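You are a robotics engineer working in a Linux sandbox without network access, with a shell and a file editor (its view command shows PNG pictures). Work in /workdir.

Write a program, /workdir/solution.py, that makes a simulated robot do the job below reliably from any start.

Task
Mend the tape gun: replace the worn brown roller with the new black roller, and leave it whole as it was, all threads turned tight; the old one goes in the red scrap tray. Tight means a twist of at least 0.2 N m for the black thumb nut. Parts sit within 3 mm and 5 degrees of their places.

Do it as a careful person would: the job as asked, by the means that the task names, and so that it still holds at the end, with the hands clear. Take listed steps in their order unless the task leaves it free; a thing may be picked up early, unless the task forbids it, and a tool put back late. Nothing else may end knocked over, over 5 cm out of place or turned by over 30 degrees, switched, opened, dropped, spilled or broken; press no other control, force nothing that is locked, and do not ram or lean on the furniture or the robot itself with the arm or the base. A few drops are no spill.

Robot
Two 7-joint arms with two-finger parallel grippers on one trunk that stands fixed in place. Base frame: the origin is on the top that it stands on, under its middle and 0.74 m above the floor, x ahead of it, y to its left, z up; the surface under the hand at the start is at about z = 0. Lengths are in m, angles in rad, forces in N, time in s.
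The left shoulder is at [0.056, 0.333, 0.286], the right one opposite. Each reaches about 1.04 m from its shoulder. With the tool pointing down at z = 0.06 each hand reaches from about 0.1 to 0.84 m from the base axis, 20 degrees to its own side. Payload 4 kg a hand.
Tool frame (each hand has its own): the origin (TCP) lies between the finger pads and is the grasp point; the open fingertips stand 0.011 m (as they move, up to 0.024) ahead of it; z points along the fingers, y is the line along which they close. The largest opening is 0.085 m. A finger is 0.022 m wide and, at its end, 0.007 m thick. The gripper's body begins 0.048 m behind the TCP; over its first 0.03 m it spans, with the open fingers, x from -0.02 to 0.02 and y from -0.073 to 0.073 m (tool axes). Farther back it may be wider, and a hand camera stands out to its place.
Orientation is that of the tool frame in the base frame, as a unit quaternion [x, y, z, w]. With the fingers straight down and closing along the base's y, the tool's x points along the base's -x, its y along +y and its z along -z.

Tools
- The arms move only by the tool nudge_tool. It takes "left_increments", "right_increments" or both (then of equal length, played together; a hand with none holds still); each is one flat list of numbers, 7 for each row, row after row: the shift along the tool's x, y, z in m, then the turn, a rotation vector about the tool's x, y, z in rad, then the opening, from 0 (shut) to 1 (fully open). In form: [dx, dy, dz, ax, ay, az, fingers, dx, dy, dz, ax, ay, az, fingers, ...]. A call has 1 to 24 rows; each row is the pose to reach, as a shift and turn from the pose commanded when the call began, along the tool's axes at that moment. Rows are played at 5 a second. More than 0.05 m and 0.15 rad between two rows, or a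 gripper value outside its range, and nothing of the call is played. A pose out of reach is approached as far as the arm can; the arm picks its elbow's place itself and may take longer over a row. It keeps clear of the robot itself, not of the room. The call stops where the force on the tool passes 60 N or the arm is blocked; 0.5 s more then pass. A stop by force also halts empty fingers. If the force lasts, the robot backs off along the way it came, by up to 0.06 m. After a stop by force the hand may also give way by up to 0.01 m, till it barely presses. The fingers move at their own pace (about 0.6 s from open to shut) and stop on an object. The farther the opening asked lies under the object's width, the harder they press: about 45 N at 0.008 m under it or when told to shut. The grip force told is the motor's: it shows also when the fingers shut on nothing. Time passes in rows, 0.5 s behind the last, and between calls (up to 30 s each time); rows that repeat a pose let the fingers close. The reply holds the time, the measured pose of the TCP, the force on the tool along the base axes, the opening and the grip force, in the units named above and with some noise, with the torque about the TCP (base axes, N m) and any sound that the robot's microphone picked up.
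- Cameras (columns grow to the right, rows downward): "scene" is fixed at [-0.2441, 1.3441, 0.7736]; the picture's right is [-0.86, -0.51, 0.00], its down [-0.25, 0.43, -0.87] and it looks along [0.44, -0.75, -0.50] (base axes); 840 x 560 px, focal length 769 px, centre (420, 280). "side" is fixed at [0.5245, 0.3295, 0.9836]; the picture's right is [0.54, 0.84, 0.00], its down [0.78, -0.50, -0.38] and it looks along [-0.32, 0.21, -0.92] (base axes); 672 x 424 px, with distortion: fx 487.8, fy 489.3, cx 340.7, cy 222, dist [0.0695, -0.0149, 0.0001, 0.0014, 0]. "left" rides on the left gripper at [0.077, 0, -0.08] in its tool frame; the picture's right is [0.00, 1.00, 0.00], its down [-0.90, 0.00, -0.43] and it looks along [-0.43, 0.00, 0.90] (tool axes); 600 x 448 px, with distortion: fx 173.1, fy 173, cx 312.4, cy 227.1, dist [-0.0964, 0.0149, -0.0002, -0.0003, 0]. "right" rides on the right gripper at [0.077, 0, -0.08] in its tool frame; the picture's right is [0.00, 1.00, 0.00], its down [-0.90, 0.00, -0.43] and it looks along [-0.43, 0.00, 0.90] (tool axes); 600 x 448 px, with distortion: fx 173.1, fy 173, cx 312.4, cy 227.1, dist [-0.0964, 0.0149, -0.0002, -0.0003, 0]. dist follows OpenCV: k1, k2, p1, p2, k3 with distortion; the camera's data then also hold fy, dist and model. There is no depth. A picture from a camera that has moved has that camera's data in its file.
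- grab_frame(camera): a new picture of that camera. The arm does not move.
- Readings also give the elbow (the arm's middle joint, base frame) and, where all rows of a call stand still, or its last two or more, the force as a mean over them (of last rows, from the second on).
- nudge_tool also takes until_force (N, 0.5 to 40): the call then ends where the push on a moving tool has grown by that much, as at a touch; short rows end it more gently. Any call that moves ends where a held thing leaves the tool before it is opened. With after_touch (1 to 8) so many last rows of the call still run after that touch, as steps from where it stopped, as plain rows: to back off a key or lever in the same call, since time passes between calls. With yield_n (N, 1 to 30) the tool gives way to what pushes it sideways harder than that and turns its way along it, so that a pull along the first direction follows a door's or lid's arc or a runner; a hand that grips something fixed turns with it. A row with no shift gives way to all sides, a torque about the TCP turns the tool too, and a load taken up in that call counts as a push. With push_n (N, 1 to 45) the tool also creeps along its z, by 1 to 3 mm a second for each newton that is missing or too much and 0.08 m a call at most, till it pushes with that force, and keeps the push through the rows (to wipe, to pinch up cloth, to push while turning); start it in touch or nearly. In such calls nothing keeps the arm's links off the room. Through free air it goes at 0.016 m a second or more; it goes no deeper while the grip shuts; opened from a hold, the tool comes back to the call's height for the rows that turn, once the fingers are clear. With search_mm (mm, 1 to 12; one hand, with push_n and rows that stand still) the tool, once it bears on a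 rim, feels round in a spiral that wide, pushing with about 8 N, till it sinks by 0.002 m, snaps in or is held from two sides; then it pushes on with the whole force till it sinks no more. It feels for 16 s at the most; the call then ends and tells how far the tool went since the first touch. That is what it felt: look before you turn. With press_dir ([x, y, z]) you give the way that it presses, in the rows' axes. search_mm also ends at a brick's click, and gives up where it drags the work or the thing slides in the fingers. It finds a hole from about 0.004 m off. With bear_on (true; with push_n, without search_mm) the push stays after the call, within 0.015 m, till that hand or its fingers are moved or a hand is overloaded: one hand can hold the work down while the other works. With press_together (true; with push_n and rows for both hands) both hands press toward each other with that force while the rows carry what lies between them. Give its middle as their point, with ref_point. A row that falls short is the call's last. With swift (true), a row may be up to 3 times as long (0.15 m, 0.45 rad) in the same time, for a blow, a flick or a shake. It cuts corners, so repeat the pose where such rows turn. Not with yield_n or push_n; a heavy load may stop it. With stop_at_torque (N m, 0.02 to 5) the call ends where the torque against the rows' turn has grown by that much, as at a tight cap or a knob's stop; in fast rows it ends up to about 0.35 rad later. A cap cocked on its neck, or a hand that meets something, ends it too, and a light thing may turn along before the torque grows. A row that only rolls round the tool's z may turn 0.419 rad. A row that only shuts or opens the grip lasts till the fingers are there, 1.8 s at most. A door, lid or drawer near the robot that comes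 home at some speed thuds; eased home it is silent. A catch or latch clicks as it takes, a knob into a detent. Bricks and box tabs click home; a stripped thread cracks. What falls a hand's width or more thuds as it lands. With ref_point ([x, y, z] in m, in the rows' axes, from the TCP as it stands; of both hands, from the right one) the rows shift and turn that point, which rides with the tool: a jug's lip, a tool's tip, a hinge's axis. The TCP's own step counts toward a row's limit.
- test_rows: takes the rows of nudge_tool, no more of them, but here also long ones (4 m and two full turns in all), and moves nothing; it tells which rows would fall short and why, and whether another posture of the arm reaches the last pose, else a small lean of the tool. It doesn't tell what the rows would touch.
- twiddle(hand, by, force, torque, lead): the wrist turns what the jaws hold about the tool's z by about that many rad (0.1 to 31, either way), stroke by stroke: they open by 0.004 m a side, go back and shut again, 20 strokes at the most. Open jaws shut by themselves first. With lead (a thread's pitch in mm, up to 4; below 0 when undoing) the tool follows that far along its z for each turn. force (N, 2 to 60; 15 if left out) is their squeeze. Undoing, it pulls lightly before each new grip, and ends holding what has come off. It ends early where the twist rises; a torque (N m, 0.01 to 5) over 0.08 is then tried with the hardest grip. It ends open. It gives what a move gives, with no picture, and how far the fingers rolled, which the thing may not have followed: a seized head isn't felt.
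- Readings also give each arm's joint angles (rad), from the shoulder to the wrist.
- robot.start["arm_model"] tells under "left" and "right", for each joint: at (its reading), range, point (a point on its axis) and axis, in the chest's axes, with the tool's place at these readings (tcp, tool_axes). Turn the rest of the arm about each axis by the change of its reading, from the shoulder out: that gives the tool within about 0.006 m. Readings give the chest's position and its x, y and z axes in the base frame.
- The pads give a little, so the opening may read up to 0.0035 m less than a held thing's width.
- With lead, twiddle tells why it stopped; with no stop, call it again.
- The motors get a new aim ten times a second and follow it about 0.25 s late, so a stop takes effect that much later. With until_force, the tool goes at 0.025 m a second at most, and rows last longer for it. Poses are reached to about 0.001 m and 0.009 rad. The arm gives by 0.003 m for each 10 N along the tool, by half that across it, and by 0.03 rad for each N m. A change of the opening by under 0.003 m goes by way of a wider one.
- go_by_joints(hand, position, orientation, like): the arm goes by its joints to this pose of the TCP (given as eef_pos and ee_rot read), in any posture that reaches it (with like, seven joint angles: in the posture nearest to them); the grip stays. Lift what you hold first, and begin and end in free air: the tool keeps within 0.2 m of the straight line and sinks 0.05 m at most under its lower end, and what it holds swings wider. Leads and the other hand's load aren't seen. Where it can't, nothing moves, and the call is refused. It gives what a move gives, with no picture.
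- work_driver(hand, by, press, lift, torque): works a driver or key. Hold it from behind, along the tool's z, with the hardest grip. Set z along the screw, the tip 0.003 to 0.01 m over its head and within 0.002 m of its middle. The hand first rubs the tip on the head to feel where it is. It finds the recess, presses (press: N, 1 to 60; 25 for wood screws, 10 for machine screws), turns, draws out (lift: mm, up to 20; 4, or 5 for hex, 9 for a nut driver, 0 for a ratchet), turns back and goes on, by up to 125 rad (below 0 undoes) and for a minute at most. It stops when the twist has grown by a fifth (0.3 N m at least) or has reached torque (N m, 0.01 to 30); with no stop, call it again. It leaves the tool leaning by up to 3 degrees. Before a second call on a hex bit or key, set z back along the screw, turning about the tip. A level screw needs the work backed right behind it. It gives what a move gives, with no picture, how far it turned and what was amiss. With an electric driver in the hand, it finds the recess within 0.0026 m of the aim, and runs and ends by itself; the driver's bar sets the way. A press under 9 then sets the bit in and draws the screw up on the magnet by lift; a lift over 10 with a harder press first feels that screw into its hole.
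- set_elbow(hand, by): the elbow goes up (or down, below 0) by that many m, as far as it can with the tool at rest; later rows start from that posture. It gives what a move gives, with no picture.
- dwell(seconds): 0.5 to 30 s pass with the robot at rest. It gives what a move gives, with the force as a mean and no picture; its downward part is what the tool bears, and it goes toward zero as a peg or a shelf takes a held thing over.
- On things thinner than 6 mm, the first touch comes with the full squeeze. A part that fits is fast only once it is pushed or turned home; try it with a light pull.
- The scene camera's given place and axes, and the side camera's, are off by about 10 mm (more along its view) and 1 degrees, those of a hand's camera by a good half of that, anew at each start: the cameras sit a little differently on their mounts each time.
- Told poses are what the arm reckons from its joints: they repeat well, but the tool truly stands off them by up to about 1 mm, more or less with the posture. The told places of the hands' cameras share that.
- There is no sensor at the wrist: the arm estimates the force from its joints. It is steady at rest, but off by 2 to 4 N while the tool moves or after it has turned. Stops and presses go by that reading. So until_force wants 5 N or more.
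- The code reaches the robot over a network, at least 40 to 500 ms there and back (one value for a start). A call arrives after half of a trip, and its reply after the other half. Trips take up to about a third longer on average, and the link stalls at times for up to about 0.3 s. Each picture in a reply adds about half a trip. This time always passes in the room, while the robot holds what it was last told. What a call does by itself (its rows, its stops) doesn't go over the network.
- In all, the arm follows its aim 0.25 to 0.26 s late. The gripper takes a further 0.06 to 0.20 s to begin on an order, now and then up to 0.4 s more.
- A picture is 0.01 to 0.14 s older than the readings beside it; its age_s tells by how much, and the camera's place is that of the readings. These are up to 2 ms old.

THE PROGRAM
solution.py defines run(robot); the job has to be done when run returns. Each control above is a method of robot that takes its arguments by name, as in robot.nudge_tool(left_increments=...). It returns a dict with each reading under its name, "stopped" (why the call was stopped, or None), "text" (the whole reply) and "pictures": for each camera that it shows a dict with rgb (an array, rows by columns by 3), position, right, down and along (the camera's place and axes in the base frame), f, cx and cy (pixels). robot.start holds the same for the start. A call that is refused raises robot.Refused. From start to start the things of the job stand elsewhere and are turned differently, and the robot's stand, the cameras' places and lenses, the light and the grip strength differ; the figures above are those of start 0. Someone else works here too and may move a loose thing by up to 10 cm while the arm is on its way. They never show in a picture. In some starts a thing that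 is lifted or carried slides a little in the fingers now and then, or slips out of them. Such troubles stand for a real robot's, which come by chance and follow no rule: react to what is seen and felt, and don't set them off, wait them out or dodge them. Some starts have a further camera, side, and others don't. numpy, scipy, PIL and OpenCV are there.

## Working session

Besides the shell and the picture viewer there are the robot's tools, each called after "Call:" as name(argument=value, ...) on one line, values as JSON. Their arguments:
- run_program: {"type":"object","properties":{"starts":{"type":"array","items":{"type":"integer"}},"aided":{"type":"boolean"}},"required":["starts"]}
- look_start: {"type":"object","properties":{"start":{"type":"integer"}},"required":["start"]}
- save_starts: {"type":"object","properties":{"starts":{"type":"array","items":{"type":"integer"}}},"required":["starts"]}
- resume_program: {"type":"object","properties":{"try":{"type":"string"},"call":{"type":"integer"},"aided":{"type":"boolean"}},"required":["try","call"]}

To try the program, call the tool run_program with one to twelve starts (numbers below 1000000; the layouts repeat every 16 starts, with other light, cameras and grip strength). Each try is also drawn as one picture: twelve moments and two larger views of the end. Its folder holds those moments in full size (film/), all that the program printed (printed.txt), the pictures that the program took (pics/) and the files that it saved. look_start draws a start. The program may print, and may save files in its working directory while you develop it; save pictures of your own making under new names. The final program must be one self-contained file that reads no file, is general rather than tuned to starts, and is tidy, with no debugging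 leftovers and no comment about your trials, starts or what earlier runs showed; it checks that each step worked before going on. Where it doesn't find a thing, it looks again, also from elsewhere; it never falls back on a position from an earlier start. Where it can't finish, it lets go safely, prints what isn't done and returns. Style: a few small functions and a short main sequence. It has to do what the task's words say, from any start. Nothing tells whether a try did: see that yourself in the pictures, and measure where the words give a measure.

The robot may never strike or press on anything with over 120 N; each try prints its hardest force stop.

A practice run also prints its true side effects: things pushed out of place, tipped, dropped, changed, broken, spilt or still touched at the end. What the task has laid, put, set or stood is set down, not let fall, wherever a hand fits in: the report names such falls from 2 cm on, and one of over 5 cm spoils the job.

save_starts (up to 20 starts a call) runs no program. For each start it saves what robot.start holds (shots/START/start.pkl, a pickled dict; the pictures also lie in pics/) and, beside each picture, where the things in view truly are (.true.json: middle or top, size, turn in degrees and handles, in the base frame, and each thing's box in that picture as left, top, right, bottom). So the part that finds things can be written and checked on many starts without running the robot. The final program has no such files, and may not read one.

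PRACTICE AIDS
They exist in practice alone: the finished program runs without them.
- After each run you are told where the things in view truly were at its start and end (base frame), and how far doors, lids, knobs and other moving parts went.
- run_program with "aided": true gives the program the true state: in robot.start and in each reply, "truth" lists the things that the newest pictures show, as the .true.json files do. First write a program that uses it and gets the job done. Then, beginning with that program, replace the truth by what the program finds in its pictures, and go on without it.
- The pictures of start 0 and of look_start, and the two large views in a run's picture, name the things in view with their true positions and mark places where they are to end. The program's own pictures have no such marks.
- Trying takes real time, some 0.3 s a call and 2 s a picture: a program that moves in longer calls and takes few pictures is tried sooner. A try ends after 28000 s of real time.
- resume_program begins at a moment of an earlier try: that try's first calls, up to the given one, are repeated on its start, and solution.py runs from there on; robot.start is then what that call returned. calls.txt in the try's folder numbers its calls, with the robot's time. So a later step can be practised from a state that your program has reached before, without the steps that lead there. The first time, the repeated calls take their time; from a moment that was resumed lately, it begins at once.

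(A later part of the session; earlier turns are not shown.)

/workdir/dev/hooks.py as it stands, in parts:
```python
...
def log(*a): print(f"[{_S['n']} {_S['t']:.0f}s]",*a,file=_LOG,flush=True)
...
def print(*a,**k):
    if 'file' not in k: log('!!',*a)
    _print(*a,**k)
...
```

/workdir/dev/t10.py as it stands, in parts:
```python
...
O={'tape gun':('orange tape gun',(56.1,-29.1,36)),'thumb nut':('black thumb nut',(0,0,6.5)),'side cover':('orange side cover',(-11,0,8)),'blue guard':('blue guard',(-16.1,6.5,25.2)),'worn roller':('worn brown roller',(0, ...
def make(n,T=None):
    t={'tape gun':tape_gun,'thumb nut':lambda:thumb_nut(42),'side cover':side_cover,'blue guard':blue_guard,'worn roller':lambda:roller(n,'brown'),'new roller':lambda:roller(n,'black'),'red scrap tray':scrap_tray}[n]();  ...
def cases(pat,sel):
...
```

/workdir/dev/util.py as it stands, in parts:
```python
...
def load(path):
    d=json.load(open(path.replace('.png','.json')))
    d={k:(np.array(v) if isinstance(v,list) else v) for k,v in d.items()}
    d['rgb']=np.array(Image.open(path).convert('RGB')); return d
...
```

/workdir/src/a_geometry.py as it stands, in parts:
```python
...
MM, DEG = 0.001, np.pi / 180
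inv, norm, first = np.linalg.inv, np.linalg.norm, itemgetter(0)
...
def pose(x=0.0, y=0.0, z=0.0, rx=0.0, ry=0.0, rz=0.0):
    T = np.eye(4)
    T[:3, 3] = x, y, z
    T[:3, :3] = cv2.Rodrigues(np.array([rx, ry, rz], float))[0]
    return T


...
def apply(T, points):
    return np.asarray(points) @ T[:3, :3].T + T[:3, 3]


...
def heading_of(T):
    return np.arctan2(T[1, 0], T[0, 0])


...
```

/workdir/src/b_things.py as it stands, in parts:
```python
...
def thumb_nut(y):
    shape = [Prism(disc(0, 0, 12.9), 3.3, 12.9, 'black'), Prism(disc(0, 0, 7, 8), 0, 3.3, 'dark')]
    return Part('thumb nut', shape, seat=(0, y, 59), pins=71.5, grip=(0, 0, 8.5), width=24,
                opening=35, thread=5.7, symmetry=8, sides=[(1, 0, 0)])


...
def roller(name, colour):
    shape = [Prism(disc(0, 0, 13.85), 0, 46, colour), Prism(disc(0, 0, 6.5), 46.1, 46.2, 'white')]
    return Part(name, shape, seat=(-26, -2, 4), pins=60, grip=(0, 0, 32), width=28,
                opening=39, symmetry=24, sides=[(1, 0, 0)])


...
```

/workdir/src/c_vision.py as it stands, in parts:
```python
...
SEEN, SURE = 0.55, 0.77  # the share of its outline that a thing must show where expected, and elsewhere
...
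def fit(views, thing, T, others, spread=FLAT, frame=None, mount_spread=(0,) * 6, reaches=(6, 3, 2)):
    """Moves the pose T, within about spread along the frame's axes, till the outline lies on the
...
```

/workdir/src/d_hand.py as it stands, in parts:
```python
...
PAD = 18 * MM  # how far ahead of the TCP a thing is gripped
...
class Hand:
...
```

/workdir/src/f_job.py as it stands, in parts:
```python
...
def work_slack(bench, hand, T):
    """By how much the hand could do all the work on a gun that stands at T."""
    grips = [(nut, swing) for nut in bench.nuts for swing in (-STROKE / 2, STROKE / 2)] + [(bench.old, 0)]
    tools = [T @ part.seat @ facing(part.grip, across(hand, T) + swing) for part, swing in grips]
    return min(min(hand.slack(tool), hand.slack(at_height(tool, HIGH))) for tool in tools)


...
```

View /workdir/v/a.png

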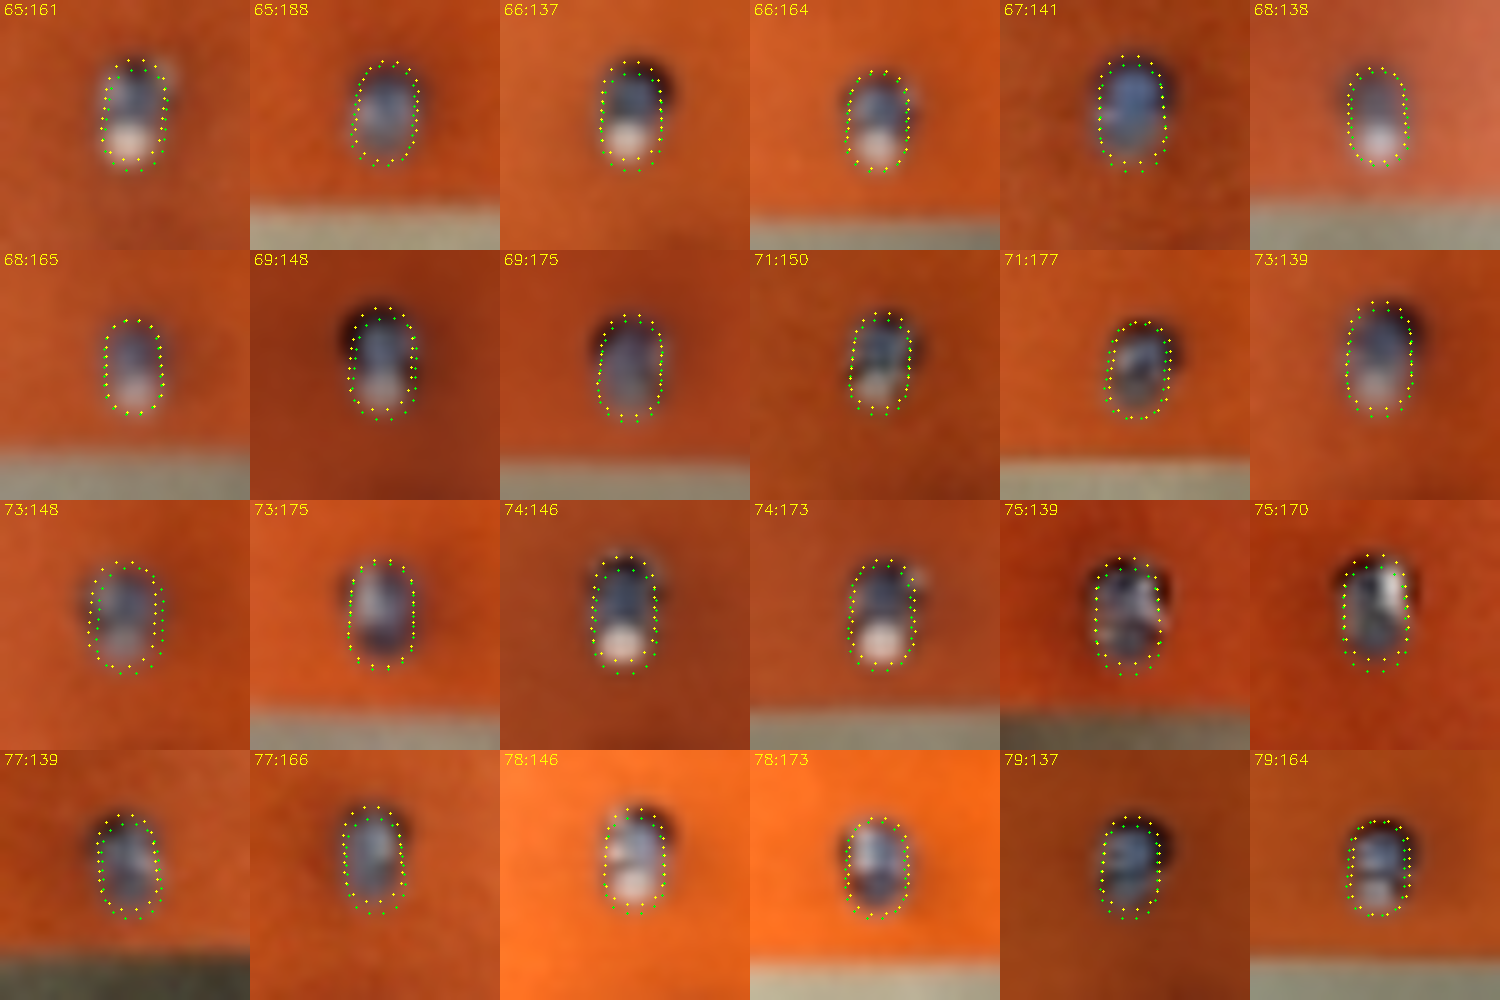

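```bash
cd /workdir && cat > dev/t23.py <<'E'
__name__='x'; exec(open('dev/t10.py').read())
R={}
for d in sorted(glob.glob('runs/02[67]_start*')):
    F=pickle.load(open(d+'/fits.pkl','rb')); G={f['pic']:f for f in F if f['name']=='tape gun' and not f['calib']}
    out=[]
    for f,v in cases(d,lambda f:f['spread'][1]==0 and f['pic'] in G and f['spread'][0]<MM):
        g=G[f['pic']]; tr=[t for t in g['truth'] if t['name']=='orange tape gun']
        if not tr: continue
        th=make(f['name']); pads=pose(*apply(f['tool'],[0,0,PAD]),rz=heading_of(f['tool']))
        s,T=fit([v],th,f['T0'],[make(*o) for o in f['others']],np.array([0.5*MM,MM,2*MM,0,3*DEG,0]),pads,reaches=(4,2,2))
        Y=f['tool'][:3,1]
        ge=(apply(g['T'],np.array(O['tape gun'][1])*MM)-tr[0]['centre'])@Y/MM
        pe0=(apply(f['T'],f['o'])-f['true'])@Y/MM; pe1=(apply(T,f['o'])-f['true'])@Y/MM
        R.setdefault((f['name'],f['tool'][2,3]>0.145),[]).append((ge,pe0,pe1))
        out.append(f"{f['name'][-3:]} {ge:.1f}/{pe0:.1f}/{pe1-pe0:+.1f}")
    print(d[-2:],' '.join(out))
for k,v in sorted(R.items()):
    v=np.array(v); print(k,len(v),'rel fixed',np.round([np.mean(v[:,0]-v[:,1]),np.std(v[:,0]-v[:,1])],2),'rel free',np.round([np.mean(v[:,0]-v[:,2]),np.std(v[:,0]-v[:,2])],2))
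E
python dev/t23.py
```

```text
28 ler -0.0/0.5/-0.6 ler 0.3/0.8/-0.6 ler 0.6/0.6/-0.8 ard -0.4/0.3/+0.3 ard -0.5/-0.2/-0.0 ard -0.4/0.2/-0.2 ver -0.3/0.3/-0.6 ver -0.1/1.3/-0.7 ver -0.2/1.1/-0.8 nut 0.8/0.9/-0.2 nut 0.7/0.8/-0.3 nut -0.4/0.2/-0.4 nut 0.1/1.0/-0.7
38 ler -1.0/-0.4/-0.2 ler -0.8/-0.9/-0.2 ler -0.3/-0.5/-0.4 ard -1.3/-0.5/-0.3 ard -1.0/0.1/-0.3 ard -0.9/-0.4/-0.3 ver -1.5/-0.2/-0.0 ver -1.2/-0.5/+0.3 ver -1.3/-0.5/+0.4 nut -0.9/-0.3/+0.5 nut -0.7/-1.3/+0.7 nut -0.7/-0.1/+0.0 nut -1.0/-0.8/+0.7
48 ler -0.8/-0.1/-0.2 ler -0.7/-0.5/-0.1 ler -0.8/-0.8/-0.1 ard 0.2/-0.6/+0.8 ard 0.2/-0.7/+0.9 ard 0.3/-0.2/+1.0 ver -1.1/-0.0/-0.6 ver -0.9/0.1/-0.6 ver -0.8/0.0/+0.1 nut -0.9/0.2/-0.6 nut -0.8/-0.8/+0.0 nut -0.6/-0.5/-0.3 nut -0.4/-0.1/-0.3
49 
50 
51 
52 
54 ler 0.4/0.2/+0.0 ler 0.3/0.2/+0.0 ler 0.4/0.3/+0.2 ard 1.2/0.3/+0.3 ard 1.3/0.2/+0.6 ard 1.2/0.6/+0.5 ver -0.1/-0.7/+0.9 ver -0.0/-0.7/+0.6 ver -0.1/-0.4/+0.5 nut -0.9/-1.0/+0.9 nut -0.3/-1.4/+1.1 nut -0.6/-0.6/+1.0 nut -0.7/-0.4/+0.9
55 ler 0.3/0.4/+0.7 ler 0.1/-0.3/+0.8 ler 0.3/-0.1/+0.9 ard -0.4/-0.4/+0.9 ard -0.5/-0.5/+0.3 ard -0.4/0.3/+0.3 ard -0.2/-0.6/+0.3 ard -0.3/0.0/+0.0 ver 0.4/-0.3/+0.6 ver 0.3/-0.8/+0.7 ver 0.2/-0.3/+0.5 nut 0.4/-0.8/+1.1 nut 0.8/-0.1/+1.1 nut 0.1/-0.5/+1.1 nut 0.1/-0.1/+0.9
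56 ler 1.0/0.0/+1.3 ler 1.0/-0.2/+1.4 ler 1.3/0.5/+1.2 ard 1.2/0.2/+1.7 ard 1.3/-0.1/+1.7 ard 1.1/0.2/+1.8 ard 1.4/-0.1/+2.0 ver 0.4/0.2/+0.4 ver 0.7/0.2/+0.9 ver 0.6/-0.1/+0.9 nut 0.6/-0.4/+1.2 nut 0.9/0.5/+1.0 nut 0.6/0.4/+0.9 nut 0.7/0.3/+0.9
58 
60 ler 0.1/-0.4/-0.1 ler 0.5/-0.5/+0.1 ler 0.6/-0.5/-0.0 ard -1.2/-0.1/+0.2 ard -1.2/-0.3/-0.1 ard -1.0/-0.4/-0.0 ard -1.1/-0.3/+0.0 ard -0.9/-0.4/-0.2 ard 1.3/0.6/+0.7 ard 1.1/0.3/+0.7 ard 1.1/-0.3/+0.7 ver -0.3/-0.2/-0.4 ver -0.2/0.1/-0.5 ver -0.2/-0.1/-0.4 nut -0.2/-0.8/+0.0 nut 0.1/0.0/-0.1 nut -0.2/-0.4/+0.0 nut -0.1/-0.3/-0.1
65 ler 1.1/0.9/+0.1 ler 1.3/0.5/+0.6 ler 0.9/0.8/+0.0 ler 0.7/1.1/-0.4 ler 0.7/0.7/-0.1 ler 1.0/0.6/+0.3 ard -0.2/-0.0/-0.5 ard -0.1/-0.4/-0.1 ard -0.2/0.4/-0.2 ard -0.6/0.3/-0.0 ver 1.1/0.7/+0.5 ver 1.3/1.2/+0.2 ver 1.3/0.8/+0.4 nut 1.5/1.1/+0.6 nut 1.5/1.0/+0.8 nut 1.0/0.8/+0.3 nut 1.3/1.4/+0.7
66 ler 0.3/-0.6/+0.7 ler 0.3/0.3/+0.5 ler 0.1/0.2/+0.4 ard 0.6/0.2/+0.4 ard 0.3/-0.6/+0.3 ard 0.5/-0.6/+0.6 ver -0.3/0.1/+0.3 ver 0.5/0.2/+0.7 ver 0.5/0.2/+0.6 nut 0.4/-0.1/+0.8 nut 1.0/-0.5/+1.1 nut 0.7/-0.5/+1.3 nut 0.6/-0.1/+0.7
67 ler 1.0/0.4/+1.0 ler 1.0/0.1/+0.9 ler 1.3/-0.5/+1.2 ard -0.6/0.6/-0.0 ard -0.3/-0.0/+0.2 ard -0.1/0.2/+0.4 ver 1.1/0.1/+0.5 ver 1.2/-0.3/+0.9 ver 1.4/-0.5/+0.5 nut 0.8/-0.1/+0.8 nut 1.3/0.3/+1.1
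68 ler -1.1/0.2/-1.2 ler -1.2/-0.1/-0.8 ler -0.9/0.6/-0.4 ard -1.0/0.4/-0.6 ard -1.2/0.5/-0.8 ard -0.8/0.1/-0.2 ver 0.2/-0.3/+0.7 ver 0.1/-0.9/+1.0 ver -0.1/0.1/+0.6 nut 0.2/-0.0/+0.2 nut 0.1/-0.3/+0.5 nut 0.0/-0.5/+0.3 nut 0.2/0.8/-0.4
69 ler -0.7/-1.0/+0.3 ler -0.3/-0.6/+0.2 ler -0.3/-0.6/+0.4 ard 1.1/-0.7/+2.1 ard 0.8/-1.3/+1.1 ard 0.9/-1.8/+1.4 ard 1.0/-1.8/+1.5 ard 1.6/-2.1/+0.1 ver -0.6/-1.0/-0.0 ver -0.4/-1.6/+0.2 ver -0.2/-0.3/-0.5 nut -0.5/-0.2/-0.4 nut -0.2/-0.2/-0.3 nut -0.5/-0.9/-0.0 nut -0.3/-0.1/-0.2
71 ler -0.7/-1.5/+0.7 ler -0.8/-0.7/+0.5 ler -0.6/-1.5/+0.6 ard 0.8/-0.6/+1.0 ard 0.9/-0.5/+1.0 ard 1.1/-0.2/+0.7 ver -0.0/-0.3/-0.5 ver 0.1/-0.9/+0.3 ver 0.2/-1.2/+0.7 nut -0.6/-0.5/+0.7 nut -0.7/-0.9/+0.2 nut -0.7/-1.4/+0.4 nut -0.5/-0.7/+0.4
73 ler 1.6/0.7/+1.2 ler 1.6/0.7/+0.9 ler 1.3/0.3/+1.2 ard 0.2/-0.4/+0.8 ard 0.1/-0.2/+0.6 ard 0.5/-0.4/+0.8 ard 0.2/-0.1/+0.4 ard 0.8/0.2/+0.3 ver 0.9/0.2/+0.9 ver 1.7/0.8/+1.2 ver 2.3/0.5/+1.0 nut 1.8/0.1/+1.2 nut 2.1/0.3/+1.1 nut 1.3/0.0/+1.5 nut 1.8/0.2/+1.8 nut 0.8/0.3/+1.0 nut 1.3/0.3/+1.5
74 ler 0.3/-0.3/+1.1 ler 0.3/0.4/+1.1 ler 0.5/0.7/+1.1 ard 0.3/-0.8/+0.6 ard 0.0/-0.4/+0.2 ard 0.2/0.4/+0.2 ver 0.8/-0.5/+1.4 ver 1.1/-0.5/+1.2 ver 1.4/0.2/+1.0 nut 0.6/-0.2/+1.2 nut 1.1/-0.4/+1.6 nut 0.4/-0.1/+0.7 nut 0.7/0.4/+1.0
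75 ler 0.3/-0.1/+0.0 ler -0.3/0.3/-0.0 ler -0.0/-0.5/+0.3 ler 0.3/0.0/-0.0 ler 0.0/0.0/+0.0 ard -0.1/0.3/+0.3 ard 0.4/-0.5/+0.5 ard 0.3/-0.3/+0.5 ver -0.6/-0.1/-0.7 ver -0.8/-0.1/-0.1 ver -0.4/0.0/-0.0 nut -0.1/0.4/-0.3 nut -0.2/-0.5/-0.4 nut -1.0/-0.0/-0.3 nut -1.5/-0.5/-0.3
77 ler -0.0/-1.2/+0.5 ler 0.2/-0.1/+0.4 ler 0.4/0.3/+0.4 ard 0.3/-0.4/+1.3 ard 0.2/-0.2/+0.8 ard 0.1/-0.2/+1.2 ard 0.0/-0.5/+1.0 ard 0.9/-0.4/+1.0 ver -0.4/0.2/-0.3 ver -0.8/-0.3/-0.4 ver -0.5/-0.1/-0.1 nut -0.6/-0.4/+0.1 nut -0.8/-0.0/-0.6 nut -0.3/-0.3/-0.2 nut -0.8/-0.9/-0.1
78 ler 0.3/0.2/-0.0 ler 0.9/-0.1/+0.8 ler 1.4/-0.1/+0.9 ard 1.4/0.2/+1.6 ard 1.3/-0.1/+1.3 ard 1.2/0.2/+1.1 ver -0.1/0.6/+0.3 ver -0.2/0.9/-0.3 ver 0.1/-0.0/+0.1 nut -0.1/-0.3/+1.2 nut 0.1/-0.1/+0.7 nut 0.2/0.3/+0.4 nut 0.3/0.3/+0.1
79 ler 0.0/-0.2/-0.1 ler 0.2/0.4/+0.2 ler 0.1/0.3/+0.1 ard -0.1/0.5/-0.3 ard 0.1/0.8/-0.3 ard -0.1/-0.2/+0.1 ver 0.7/0.4/+0.6 ver 1.1/0.5/+0.8 ver 1.1/0.7/+0.7 nut 1.3/0.0/+1.1 nut 1.4/0.2/+0.7 nut 0.6/0.3/+1.1 nut 0.8/0.6/+0.8
('blue guard', np.False_) 51 rel fixed [0.4  1.02] rel free [-0.07  0.73]
('blue guard', np.True_) 21 rel fixed [0.3  0.99] rel free [-0.29  0.61]
('new roller', np.False_) 42 rel fixed [0.27 0.62] rel free [-0.06  0.49]
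('new roller', np.True_) 20 rel fixed [0.2  0.64] rel free [-0.04  0.38]
('side cover', np.False_) 38 rel fixed [0.26 0.89] rel free [-0.07  0.57]
('side cover', np.True_) 19 rel fixed [0.06 0.69] rel free [-0.16  0.48]
('thumb nut', np.False_) 38 rel fixed [0.33 0.66] rel free [-0.16  0.4 ]
('thumb nut', np.True_) 38 rel fixed [0.27 0.65] rel free [-0.23  0.44]
```

```bash
cd /workdir && cat > dev/t24.py <<'E'
__name__='x'; exec(open('dev/t10.py').read())
C=[]
for d in sorted(glob.glob('runs/02[467]_start*')):
    if not os.path.exists(d+'/fits.pkl'): continue
    F=pickle.load(open(d+'/fits.pkl','rb')); G={f['pic']:f for f in F if f['name']=='tape gun' and not f['calib']}
    prev=None
    for f,v in cases(d,lambda f:f['spread'][1]==0 and f['pic'] in G and f['spread'][0]<MM):
        g=G[f['pic']]; tr=[t for t in g['truth'] if t['name']=='orange tape gun']
        if not tr: continue
        f['ge']=apply(g['T'],np.array(O['tape gun'][1])*MM)-tr[0]['centre']
        if prev and prev[0]['pic']==f['pic']-1 and prev[0]['tool'][2,3]>0.145 and prev[0]['name']==f['name']: C.append((prev,(f,v))); prev=None
        else: prev=(f,v)
print(len(C))
for sp in [(0.5,0,2,3),(0.5,1,2,3),(0.5,0.7,2,3),(1,1,2,3),(1,1,1,3),(1,1,1,1.5),(0.5,1,2,1.5),(0.7,0.7,1,2)]:
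    R={}
    for pair in C:
        hold=inv(pair[0][0]['tool'])@pair[0][0]['T0']
        for f,v in pair:
            th=make(f['name']); pads=pose(*apply(f['tool'],[0,0,PAD]),rz=heading_of(f['tool']))
            s,T=fit([v],th,f['tool']@hold,[make(*o) for o in f['others']],np.array([sp[0]*MM,sp[1]*MM,sp[2]*MM,0,sp[3]*DEG,0]),pads,reaches=(4,2,2))
            if s>SEEN: hold=inv(f['tool'])@T
        e=((apply(f['tool']@hold,f['o'])-f['true'])-f['ge'])@pads[:3,:3]/MM
        R.setdefault(f['name'],[]).append([*e,s])
    print(sp,' | '.join(f"{k[-5:]} {np.round(np.mean(v,0),2)} {np.round(np.sqrt(np.mean(np.square(v),0))[:3],2)}" for k,v in sorted(R.items())),flush=True)
E
python dev/t24.py
```

```text
97
(0.5, 0, 2, 3) guard [0.49 0.35 0.37 0.81] [0.98 1.   1.13] | oller [-0.33  0.22 -0.42  0.89] [1.02 0.63 1.47] | cover [-0.27  0.25 -0.95  0.87] [0.42 0.95 1.55] | b nut [0.03 0.33 0.24 0.9 ] [0.77 0.74 0.8 ]
(0.5, 1, 2, 3) guard [ 0.62 -0.11  0.59  0.9 ] [0.8  0.46 0.85] | oller [-0.29 -0.12 -0.21  0.99] [0.81 0.46 0.84] | cover [-0.14 -0.09 -0.4   0.95] [0.31 0.52 0.64] | b nut [ 0.04 -0.2   0.31  0.98] [0.75 0.46 0.82]
(0.5, 0.7, 2, 3) guard [ 0.63 -0.11  0.61  0.89] [0.79 0.47 0.85] | oller [-0.3  -0.1  -0.22  0.99] [0.82 0.45 0.87] | cover [-0.14 -0.1  -0.39  0.95] [0.31 0.53 0.63] | b nut [ 0.03 -0.19  0.29  0.98] [0.74 0.45 0.81]
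(1, 1, 2, 3) guard [ 0.66 -0.11  0.66  0.89] [0.85 0.45 0.91] | oller [-0.69 -0.1  -0.67  1.  ] [1.09 0.45 1.12] | cover [-0.13 -0.09 -0.39  0.95] [0.31 0.53 0.66] | b nut [-0.31 -0.18 -0.12  0.98] [0.7  0.44 0.6 ]
(1, 1, 1, 3) guard [ 0.66 -0.12  0.67  0.9 ] [0.84 0.45 0.91] | oller [-0.57 -0.11 -0.5   0.99] [0.94 0.45 0.78] | cover [-0.11 -0.11 -0.29  0.94] [0.31 0.53 0.68] | b nut [-0.4  -0.18 -0.22  0.98] [0.68 0.43 0.58]
(1, 1, 1, 1.5) guard [ 0.68 -0.12  0.69  0.89] [0.85 0.45 0.95] | oller [-0.56 -0.11 -0.49  0.99] [0.94 0.46 0.78] | cover [-0.1  -0.11 -0.29  0.95] [0.3  0.53 0.68] | b nut [-0.42 -0.18 -0.24  0.98] [0.7  0.44 0.59]
(0.5, 1, 2, 1.5) guard [ 0.65 -0.11  0.64  0.89] [0.82 0.46 0.89] | oller [-0.3  -0.11 -0.22  0.99] [0.81 0.46 0.85] | cover [-0.12 -0.11 -0.36  0.94] [0.32 0.52 0.63] | b nut [ 0.01 -0.19  0.27  0.98] [0.74 0.45 0.8 ]
(0.7, 0.7, 1, 2) guard [ 0.64 -0.13  0.64  0.9 ] [0.81 0.46 0.89] | oller [-0.42 -0.11 -0.35  1.  ] [0.83 0.45 0.7 ] | cover [-0.15 -0.06 -0.04  0.91] [0.38 0.53 1.51] | b nut [-0.26 -0.18 -0.05  0.98] [0.64 0.44 0.58]
```

```bash
cd /workdir && grep -l "has not taken" runs/*/printed.txt; cat dev/gunpath.py; for s in 66 73 77; do python dev/gunpath.py 27_$s | cut -c1-900; done
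```

```text
import sys,re
for r in sys.argv[1:]:
    n,s=r.split('_'); out=[]; last=None
    for l in open(f'runs/{int(n):03d}_start{s}/log.txt'):
        m=re.search(r'STEP (\w+)|(SLIDE) |(USE \w+)|(WRENCH)',l)
        if m: out.append('|'+[g for g in m.groups() if g][0][:9].replace('WRENCH','w'))
        m=re.search(r'p(\d+) fit tape gun xyc (\S+) \((\S+) (\S+) \S+\) (\S+)d',l)
        if m and float(m[2])>0.6:
            v=[float(x) for x in m.groups()[2:]]
            if last is None or max(abs(a-b) for a,b in zip(v,last))>3: out.append(f'p{m[1]}({v[0]:.0f},{v[1]:.0f},{v[2]:.0f})'); last=v
    print(r,' '.join(out).replace('|w |w','|ww').replace('w |w','ww'))
27_66 |unscrew |USE right p5(141,115,-4) p6(136,111,-4) |w p35(140,111,-4) p39(135,108,-1) p44(133,104,2) p45(130,100,4) p50(129,95,7) p51(133,95,7) |unscreww p74(129,97,9) p83(128,96,13) p89(122,93,13) |set_aside |set_aside |scrap |put_on |put_on |put_on |screw_on |screw_on p169(121,97,11) p181(126,91,12) p184(128,94,11) p188(130,89,2) p192(135,94,1) |tighten |wwwww p255(129,96,-7) |w |tighten |wwwww p317(134,99,-12) |w |put_back |withdraw
27_73 |unscrew |USE right p5(168,114,-9) p6(164,113,-9) |w p36(169,118,-10) p40(172,118,-9) p48(178,116,-7) p49(172,114,-5) p50(177,112,-5) |unscreww p70(180,113,-4) p75(173,108,-2) p82(168,103,2) p87(162,97,5) |set_aside |set_aside |scrap |put_on |put_on |put_on |screw_on p148(158,106,6) |screw_on p183(160,99,7) p196(164,96,7) |tighten p202(165,100,6) |wwwww p261(160,100,0) |w |tighten |wwwww p325(164,103,-3) p328(163,99,-3) |w p329(170,102,-10) |w |put_back |withdraw
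27_77 |unscrew |USE left p5(234,98,-4) p6(232,105,-4) |w p37(234,109,-5) p40(238,111,-6) |unscreww p76(242,115,-6) |set_aside |set_aside p108(239,115,-4) |scrap |put_on |put_on p129(238,111,-2) |put_on |screw_on p157(233,113,-5) |screw_on p171(235,109,-6) p178(235,115,-12) p187(237,113,-15) |tighten |wwwww p252(233,115,-25) |w |tighten |wwwww p316(238,109,-34) |w |put_back |SLIDE |SLIDE |SLIDE p328(233,106,-5) |withdraw
```

```bash
cd /workdir && grep -h "fit .* xyz [01]" runs/02[4-7]_start*/log.txt | awk '{for(i=1;i<=NF;i++) if($i=="xyz") s=$(i+1); if (s>0.5) print}' | sed -E 's/.*fit ([a-z ]+) xyz ([0-9.]+) \([^ ]+ [^ ]+ ([-0-9.]+)\).*err \(([^ ]+) ([^ ]+) ([^ ]+)\).*/\1 \2 \6/' | python -c "
import sys,numpy as np
R={}
for l in sys.stdin:
    w=l.split()
    if len(w)==4: R.setdefault(w[1],[]).append((float(w[2]),float(w[3])))
for k,v in R.items():
    v=np.array(v); print(k,len(v),'share',np.sort(v[:,0])[:6],'zerr',np.sort(v[:,1])[[0,1,2,len(v)//2,-3,-2,-1]])
"
```

```text
roller 20 share [1. 1. 1. 1. 1. 1.] zerr [-2.4 -1.2 -0.9  0.1  1.6  1.7  3.4]
guard 19 share [0.85 0.87 0.87 0.87 0.88 0.88] zerr [-1.6 -1.3 -1.  -0.4  0.3  0.4  0.8]
cover 19 share [0.89 0.91 0.92 0.93 0.94 0.94] zerr [-2.  -1.9 -1.3 -0.1  0.8  1.2  1.9]
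nut 73 share [0.64 0.71 0.73 0.77 0.78 0.8 ] zerr [-1.4 -1.3 -1.1  0.9  1.7  1.7  1.8]
```

```bash
cd /workdir && cat > dev/t25.py <<'E'
exec(open('dev/common.py').read())
for d,a,b in (('runs/027_start73',66,92),('runs/027_start66',34,52),('runs/027_start66',176,194)):
    F=pickle.load(open(d+'/fits.pkl','rb'))
    for f in F:
        if a<=f['pic']<=b and f['name']=='tape gun':
            y=42 if apply(inv(f['T']),f['tool'][:3,3])[1]>0 else -42
            s=apply(f['T'],np.array([0,y,65])*MM); t=apply(f['tool'],[0,0,PAD])
            n=min((np.array(t_['centre']) for t_ in f['truth'] if 'nut' in t_['name']),key=lambda c:norm(c-s))
            print(f['pic'],f"{f['share']:.2f}",'tool',np.round(t/MM,1),'h',round(heading_of(f['tool'])/DEG),'tilt',np.round(f['tool'][:2,2]/DEG,1),'est-tool',np.round((s-t)[:2]/MM,1),'true-tool',np.round((n-t)[:2]/MM,1),round(heading_of(f['T'])/DEG,1))
    print()
E
python dev/t25.py
```

```text
66 0.93 tool [174.1  70.7  71. ] h 94 tilt [0.1 0.2] est-tool [ 1.3 -0. ] true-tool [-0.1 -0.7] -4.4
66 0.18 tool [174.1  70.7  71. ] h 94 tilt [0.1 0.2] est-tool [ 1.4 -0.3] true-tool [-0.1 -0.7] 3.9
67 0.94 tool [174.2  70.8  70.8] h 103 tilt [ 0.1 -0.1] est-tool [ 1.3 -0.2] true-tool [-0.2 -0.8] -4.4
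67 0.17 tool [174.2  70.8  70.8] h 103 tilt [ 0.1 -0.1] est-tool [ 1.6 -0.5] true-tool [-0.2 -0.8] 4.3
68 0.90 tool [174.1  70.8  70.8] h 112 tilt [0.2 0. ] est-tool [ 1.2 -0.3] true-tool [-0.1  0.2] -4.3
68 0.20 tool [174.1  70.8  70.8] h 112 tilt [0.2 0. ] est-tool [ 1.4 -0.5] true-tool [-0.1  0.2] 3.9
69 0.96 tool [174.8  70.1  71. ] h 112 tilt [0.1 0.1] est-tool [0.5 1.4] true-tool [-0.8  0.9] -4.8
70 1.00 tool [175.1  70.8  67.9] h 40 tilt [-0.   0.1] est-tool [ 1.9 -0.1] true-tool [0.9 0.2] -4.0
71 1.00 tool [174.5  70.1  68. ] h 41 tilt [ 0.3 -0.4] est-tool [0.3 2. ] true-tool [-1.5  1.9] -4.3
72 1.00 tool [174.1  70.6  67.4] h 40 tilt [-0.6  0.3] est-tool [0.3 0.4] true-tool [-1.1  0.4] -3.6
73 0.99 tool [175.1  70.2  68.8] h 42 tilt [ 0.4 -0.2] est-tool [0.6 0.2] true-tool [-0.1 -0.2] -2.9
74 1.00 tool [173.3  70.5  68.6] h 42 tilt [-0.2 -0.2] est-tool [1.6 1.1] true-tool [0.7 1.5] -2.9
75 1.00 tool [174.5  70.2  68.3] h 43 tilt [-0.1  0.5] est-tool [-2.6 -3.9] true-tool [-3.5 -4.2] -1.6
76 0.99 tool [171.9  66.6  68.6] h 43 tilt [-0.3 -0.1] est-tool [ 3.2 -0.9] true-tool [ 2.1 -0.6] -0.6
77 0.99 tool [173.1  65.2  68.7] h 45 tilt [ 0.2 -0.2] est-tool [0.  2.3] true-tool [-1.1  1.8] -0.8
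78 0.99 tool [171.2  66.9  69.5] h 44 tilt [0.2 0.3] est-tool [0.6 0.3] true-tool [-0.2  0.1] -0.7
79 1.00 tool [172.   66.4  70.4] h 45 tilt [-0.  -0.3] est-tool [ 1.2 -0.2] true-tool [ 0.  -0.4] 0.0
80 1.00 tool [172.6  66.2  70. ] h 45 tilt [-0.2  0.2] est-tool [-0.9  0.3] true-tool [-1.6 -0.2] 0.1
81 1.00 tool [171.5  66.2  70.7] h 45 tilt [ 0.2 -0.2] est-tool [0.4 0.6] true-tool [-0.5  0.8] 0.4
82 1.00 tool [170.7  66.   69.6] h 46 tilt [-0.   0.1] est-tool [-2.1 -5.3] true-tool [-3.7 -5. ] 1.5
83 0.98 tool [169.   61.3  71. ] h 46 tilt [-0.2  0.2] est-tool [ 3.4 -0.9] true-tool [ 2.  -1.3] 3.0
84 1.00 tool [168.6  60.4  71.5] h 48 tilt [ 0.1 -0.3] est-tool [0.2 1.1] true-tool [-0.6  1.6] 2.4
85 0.99 tool [168.7  60.8  71.2] h 47 tilt [0.2 0.1] est-tool [1.4 0.2] true-tool [0.3 0.2] 3.2
86 1.00 tool [169.   60.3  71.6] h 48 tilt [-0.2 -0.2] est-tool [-0.1  1. ] true-tool [-1.   0.7] 3.6
87 0.99 tool [167.   61.2  71.3] h 48 tilt [-0.2  0.2] est-tool [-2.  -5.7] true-tool [-3.  -5.2] 4.7
88 0.98 tool [166.   55.   72.2] h 50 tilt [0.2 0.1] est-tool [ 2.6 -0.6] true-tool [ 1. -1.] 6.0
89 0.99 tool [164.9  55.4  71.9] h 51 tilt [-0.1 -0. ] est-tool [0.6 1. ] true-tool [-0.9  0.6] 5.3
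90 1.00 tool [164.8  56.4  72.7] h 50 tilt [0.2 0.2] est-tool [ 1.5 -0.4] true-tool [ 0.2 -0.4] 5.6
91 1.00 tool [164.9  54.1  72.5] h 51 tilt [-0.1 -0.4] est-tool [0.8 1.7] true-tool [-0.9  1.9] 5.8
92 1.00 tool [165.5  56.   72.9] h 51 tilt [0.1 0.4] est-tool [ 3.1 -0.6] true-tool [ 1.5 -1. ] 7.3

34 0.97 tool [140.1 152.3  66.8] h 41 tilt [-0.  -0.3] est-tool [0.9 1.5] true-tool [-0.1  0.7] -3.9
35 0.97 tool [141.1 153.1  69.3] h 41 tilt [-0.   0.4] est-tool [ 1.8 -0. ] true-tool [ 0.9 -0.1] -3.8
36 0.97 tool [141.  153.4  69.7] h 41 tilt [ 0.  -0.1] est-tool [0.4 1.1] true-tool [-0.   0.6] -3.6
37 0.97 tool [140.  153.1  68.8] h 42 tilt [ 0.1 -0.2] est-tool [1.  1.4] true-tool [-0.   0.9] -3.3
38 0.97 tool [141.1 153.3  70.1] h 41 tilt [-0.5  0.3] est-tool [2.2 0.5] true-tool [ 0.9 -0.3] -3.3
39 0.98 tool [141.  153.2  69.9] h 42 tilt [0.4 0. ] est-tool [-4.9 -2.9] true-tool [-6.  -3.2] -0.9
40 0.97 tool [135.4 150.6  69.7] h 45 tilt [-0.   0.1] est-tool [ 2.9 -0.3] true-tool [ 1.6 -0.6] -1.0
41 0.97 tool [136.3 150.3  69.8] h 44 tilt [-0.1 -0.1] est-tool [0.9 1.3] true-tool [-0.3  0.7] -1.1
42 0.97 tool [136.3 150.5  70.8] h 44 tilt [ 0.  -0.1] est-tool [1.3 0.5] true-tool [0.7 0.5] -0.8
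43 0.97 tool [136.4 150.6  70.8] h 44 tilt [-0.3  0.1] est-tool [0.6 0.1] true-tool [-0.4 -0.6] -0.2
44 0.99 tool [135.9 149.7  71.3] h 45 tilt [ 0. -0.] est-tool [-4.9 -3.5] true-tool [-5.9 -3.7] 2.3
45 0.99 tool [130.9 146.6  71.5] h 47 tilt [ 0.  -0.1] est-tool [-3.5 -5.2] true-tool [-4.9 -5.6] 4.2
46 0.97 tool [127.1 141.2  71.4] h 49 tilt [0.3 0.1] est-tool [2.9 0.6] true-tool [ 1.9 -0.2] 3.8
47 0.97 tool [127.7 141.6  72.1] h 49 tilt [ 0. -0.] est-tool [-0.9 -0.4] true-tool [-1.7 -0.6] 5.0
48 0.97 tool [127.5 141.   71.4] h 50 tilt [-0.3 -0.1] est-tool [ 2.2 -0.4] true-tool [ 1.5 -1. ] 4.8
49 0.97 tool [127.  141.9  72.2] h 50 tilt [ 0.3 -0. ] est-tool [1.2 0.5] true-tool [0.  0.1] 4.6
50 0.97 tool [127.5 141.1  72.4] h 50 tilt [-0.3  0. ] est-tool [-3.5 -4.3] true-tool [-4.5 -5.1] 7.4
51 0.98 tool [123.8 137.2  72.6] h 52 tilt [0.1 0.2] est-tool [ 3.8 -0.8] true-tool [ 3.2 -1.2] 7.3
52 0.97 tool [124.8 136.8  73.1] h 52 tilt [0.2 0.1] est-tool [0.5 0.2] true-tool [-0.8 -0.8] 7.9

176 0.93 tool [128.   53.   70.9] h 146 tilt [-0.  -0.1] est-tool [1.1 3.2] true-tool [1. 2.] 10.1
177 0.88 tool [130.5  54.   71.6] h 145 tilt [-0.1  0.4] est-tool [-0.3  2.8] true-tool [0.5 1. ] 10.0
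178 0.83 tool [129.1  54.   71.1] h 145 tilt [ 0.1 -0.3] est-tool [-0.8  1.4] true-tool [-1.1 -0. ] 9.7
179 0.92 tool [129.3  53.9  70.8] h 145 tilt [0.1 0.1] est-tool [0.2 1.2] true-tool [-0.3  0.1] 10.1
180 0.92 tool [128.5  53.5  70.7] h 145 tilt [-0.2 -0.2] est-tool [1.2 1.6] true-tool [ 0.5 -0.5] 10.3
181 0.93 tool [129.1  53.8  69.7] h 145 tilt [0.  0.1] est-tool [ 6.2 -3.9] true-tool [ 5.9 -4.8] 12.2
182 0.89 tool [136.9  50.4  70. ] h 147 tilt [ 0.1 -0. ] est-tool [-2.3  1.1] true-tool [-1.9 -0.4] 12.0
183 0.92 tool [133.3  48.5  69.5] h 147 tilt [-0.3  0.1] est-tool [0.5 1.8] true-tool [0.7 0.5] 11.7
184 0.89 tool [136.1  50.5  69.7] h 147 tilt [ 0.3 -0.1] est-tool [-0.2  2.5] true-tool [-0.1  0.5] 11.1
185 0.80 tool [135.4  49.6  69. ] h 146 tilt [-0.1  0. ] est-tool [2.8 0.9] true-tool [ 4.6 -4.6] 11.3
186 0.31 tool [135.2  50.7  69.3] h 146 tilt [-0.1  0.1] est-tool [-1.7 -5.7] true-tool [-3.2 -4.7] 3.6
188 0.91 tool [142.4 176.4 311.8] h 12 tilt [ 0.4 -0.1] est-tool [-13.7 -45.4] true-tool [-14.4 -46.4] 2.4
188 0.90 tool [142.4 176.4 311.8] h 12 tilt [ 0.4 -0.1] est-tool [-13.7 -45.4] true-tool [-14.4 -46.4] 2.4
188 0.91 tool [142.4 176.4 311.8] h 12 tilt [ 0.4 -0.1] est-tool [-13.7 -45.5] true-tool [-14.4 -46.4] 2.4
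188 0.91 tool [142.4 176.4 311.8] h 12 tilt [ 0.4 -0.1] est-tool [-13.7 -45.4] true-tool [-14.4 -46.4] 2.4
189 0.95 tool [142.3 175.8 311.8] h 12 tilt [0.3 0. ] est-tool [-14.1 -45.6] true-tool [-14.3 -45.8] 2.4
190 0.93 tool [131.1  45.7 132.1] h 138 tilt [ 0. -0.] est-tool [1.5 1.5] true-tool [0.9 0.3] 2.2
191 0.93 tool [132.   47.5  98.1] h 137 tilt [-0.1 -0.2] est-tool [0.2 0.3] true-tool [ 0.  -1.5] 2.0
192 0.91 tool [135.5  50.2  69.9] h 137 tilt [0.  0.4] est-tool [0.4 1.5] true-tool [-0.5 -0.2] 1.4
193 0.91 tool [135.5  50.2  69.9] h 137 tilt [0.  0.4] est-tool [0.3 1.1] true-tool [-0.5 -0.2] 1.2
194 0.99 tool [134.1 134.7 131.3] h 136 tilt [-0.3 -0.2] est-tool [-0.7 -0.4] true-tool [-1.1 -0.7] 1.4
```

```bash
cd /workdir && cat > dev/t26.py <<'E'
exec(open('dev/common.py').read())
import os,re
class R: start={'left_eef_pos':[0,0,0],'left_ee_rot':[0,1,0,0],'right_eef_pos':[0,0,0],'right_ee_rot':[0,1,0,0]}
rows=[]
for d in sorted(glob.glob('runs/02[1-7]_start*')):
    if not os.path.exists(d+'/fits.pkl'): continue
    m=re.findall(r'USE (\w+)',open(d+'/log.txt').read())
    if not m: continue
    h=Hand(R,m[0]); F=[f for f in pickle.load(open(d+'/fits.pkl','rb')) if f['name']=='tape gun' and not f['calib']]
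    G={}
    for a,f in zip(F,F[1:]):
        if f['pic']==a['pic']+1 and f['tool'][2,3]<0.095 and a['tool'][2,3]<0.095 and f['width']>0.035 and a['width']>0.035:
            y=42 if apply(inv(f['T']),f['tool'][:3,3])[1]>0 else -42
            j=norm((apply(f['T'],np.array([0,y,65])*MM)-apply(a['T'],np.array([0,y,65])*MM)))/MM
            G.setdefault(y,[]).append((j,*f['tool'][:2,3]/MM,work_slack(type('B',(),dict(nuts=[thumb_nut(42),thumb_nut(-42)],old=roller('a','brown'))),h,f['T'])/MM,norm(apply(f['tool'],[0,0,-0.3095])-h.shoulder)/MM))
    for y,v in G.items():
        v=np.array(v); rows.append((m[0],*np.round(v[:,1:].mean(0)),d[5:],y,int((v[:,0]>4.5).sum()),len(v),round(np.median(v[:,0]),1)))
for r in sorted(rows,key=lambda r:(r[0],r[2])): print(*r)
E
python dev/t26.py | awk '{printf "%s%s",$0,(NR%2?"   |   ":"\n")}'
```

```text
left 233.0 72.0 30.0 330.0 027_start77 -42 2 42 0.9   |   left 216.0 79.0 11.0 317.0 023_start29 -42 2 42 1.0
left 220.0 98.0 3.0 303.0 027_start75 -42 4 42 1.1   |   left 239.0 152.0 30.0 277.0 027_start77 42 2 42 1.3
left 226.0 154.0 20.0 267.0 023_start29 42 4 42 1.0   |   left 319.0 168.0 40.0 325.0 023_start22 -42 1 22 1.1
left 223.0 175.0 3.0 251.0 027_start75 42 5 42 1.2   |   left 308.0 187.0 31.0 307.0 026_start38 -42 6 42 1.2
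left 310.0 190.0 33.0 308.0 026_start54 -42 0 42 1.2   |   left 356.0 258.0 33.0 324.0 023_start22 42 3 23 1.4
left 353.0 260.0 31.0 321.0 026_start54 42 0 42 1.1   |   left 352.0 261.0 29.0 320.0 026_start38 42 1 42 0.7
left 256.0 474.0 11.0 268.0 026_start58 -42 0 23 1.1   |   left 247.0 477.0 13.0 263.0 027_start74 -42 2 42 1.3
left 247.0 487.0 17.0 269.0 026_start48 -42 3 42 1.2   |   left 243.0 560.0 11.0 314.0 026_start58 42 0 23 1.3
left 241.0 561.0 11.0 314.0 027_start74 42 0 42 1.0   |   left 235.0 564.0 10.0 313.0 023_start32 42 1 23 1.0
left 235.0 569.0 13.0 316.0 026_start48 42 1 42 0.9   |   right 260.0 -130.0 57.0 304.0 027_start68 -42 5 42 1.8
right 275.0 -129.0 68.0 315.0 026_start52 -42 1 23 1.3   |   right 258.0 -43.0 60.0 367.0 027_start68 42 2 42 1.0
right 276.0 -39.0 69.0 380.0 026_start52 42 0 23 1.6   |   right 139.0 41.0 24.0 395.0 023_start25 -42 9 42 1.2
right 134.0 53.0 27.0 406.0 027_start66 -42 3 41 1.3   |   right 168.0 61.0 45.0 421.0 027_start73 -42 6 42 1.8
right 137.0 68.0 25.0 421.0 026_start50 -42 0 23 0.9   |   right 221.0 72.0 59.0 448.0 023_start43 -42 1 23 1.6
right 170.0 93.0 16.0 451.0 023_start30 -42 5 42 1.7   |   right 172.0 93.0 17.0 452.0 027_start78 -42 3 42 1.3
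right 207.0 126.0 11.0 492.0 026_start55 -42 4 42 1.9   |   right 208.0 130.0 15.0 496.0 027_start71 -42 2 42 1.2
right 140.0 139.0 27.0 489.0 023_start25 42 4 42 1.1   |   right 125.0 142.0 26.0 490.0 027_start66 42 4 42 1.6
right 141.0 152.0 28.0 501.0 026_start50 42 0 23 1.3   |   right 164.0 152.0 39.0 506.0 027_start73 42 3 42 1.1
right 214.0 164.0 58.0 529.0 023_start43 42 2 23 1.1   |   right 262.0 167.0 29.0 548.0 027_start79 -42 1 42 1.2
right 159.0 179.0 16.0 530.0 027_start78 42 0 42 0.8   |   right 159.0 183.0 9.0 535.0 023_start30 42 1 42 1.5
right 217.0 204.0 -13.0 568.0 023_start35 -42 3 23 1.1   |   right 232.0 213.0 7.0 580.0 027_start67 -42 2 23 1.6
right 196.0 215.0 10.0 573.0 026_start55 42 2 42 1.0   |   right 236.0 221.0 11.0 590.0 023_start21 -42 0 42 1.0
right 236.0 221.0 10.0 589.0 026_start51 -42 0 23 1.5   |   right 202.0 221.0 11.0 580.0 027_start71 42 2 42 1.0
right 234.0 239.0 9.0 606.0 027_start69 -42 0 42 1.2   |   right 269.0 243.0 18.0 620.0 026_start28 -42 1 42 1.3
right 266.0 243.0 19.0 619.0 026_start60 -42 1 42 1.1   |   right 246.0 245.0 37.0 615.0 023_start47 42 3 23 1.8
right 239.0 245.0 10.0 612.0 026_start56 -42 3 42 1.3   |   right 276.0 248.0 7.0 627.0 027_start65 -42 2 42 1.2
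right 277.0 249.0 10.0 629.0 023_start33 -42 1 23 1.1   |   right 244.0 250.0 31.0 619.0 027_start79 42 1 42 0.7
right 269.0 253.0 4.0 630.0 026_start49 -42 0 23 1.0   |   right 234.0 263.0 8.0 628.0 023_start40 -42 0 23 1.0
right 254.0 287.0 10.0 647.0 021_start17 -42 0 1 0.7   |   right 334.0 297.0 20.0 694.0 023_start44 42 0 23 0.6
right 226.0 298.0 7.0 659.0 023_start35 42 1 23 0.9   |   right 332.0 300.0 17.0 695.0 026_start28 42 0 42 0.6
right 329.0 300.0 19.0 694.0 026_start60 42 0 42 1.0   |   right 234.0 303.0 18.0 666.0 027_start67 42 0 23 1.1
right 233.0 304.0 16.0 667.0 026_start51 42 0 23 1.5   |   right 231.0 306.0 13.0 668.0 023_start21 42 1 42 1.0
right 225.0 323.0 6.0 682.0 027_start69 42 0 42 0.9   |   right 271.0 331.0 9.0 703.0 027_start65 42 0 42 1.1
right 230.0 333.0 11.0 693.0 026_start56 42 0 42 0.8   |   right 273.0 338.0 3.0 710.0 023_start33 42 1 23 0.9
right 278.0 341.0 -2.0 714.0 026_start49 42 0 23 0.8   |   right 228.0 345.0 8.0 705.0 023_start40 42 0 23 1.2
```

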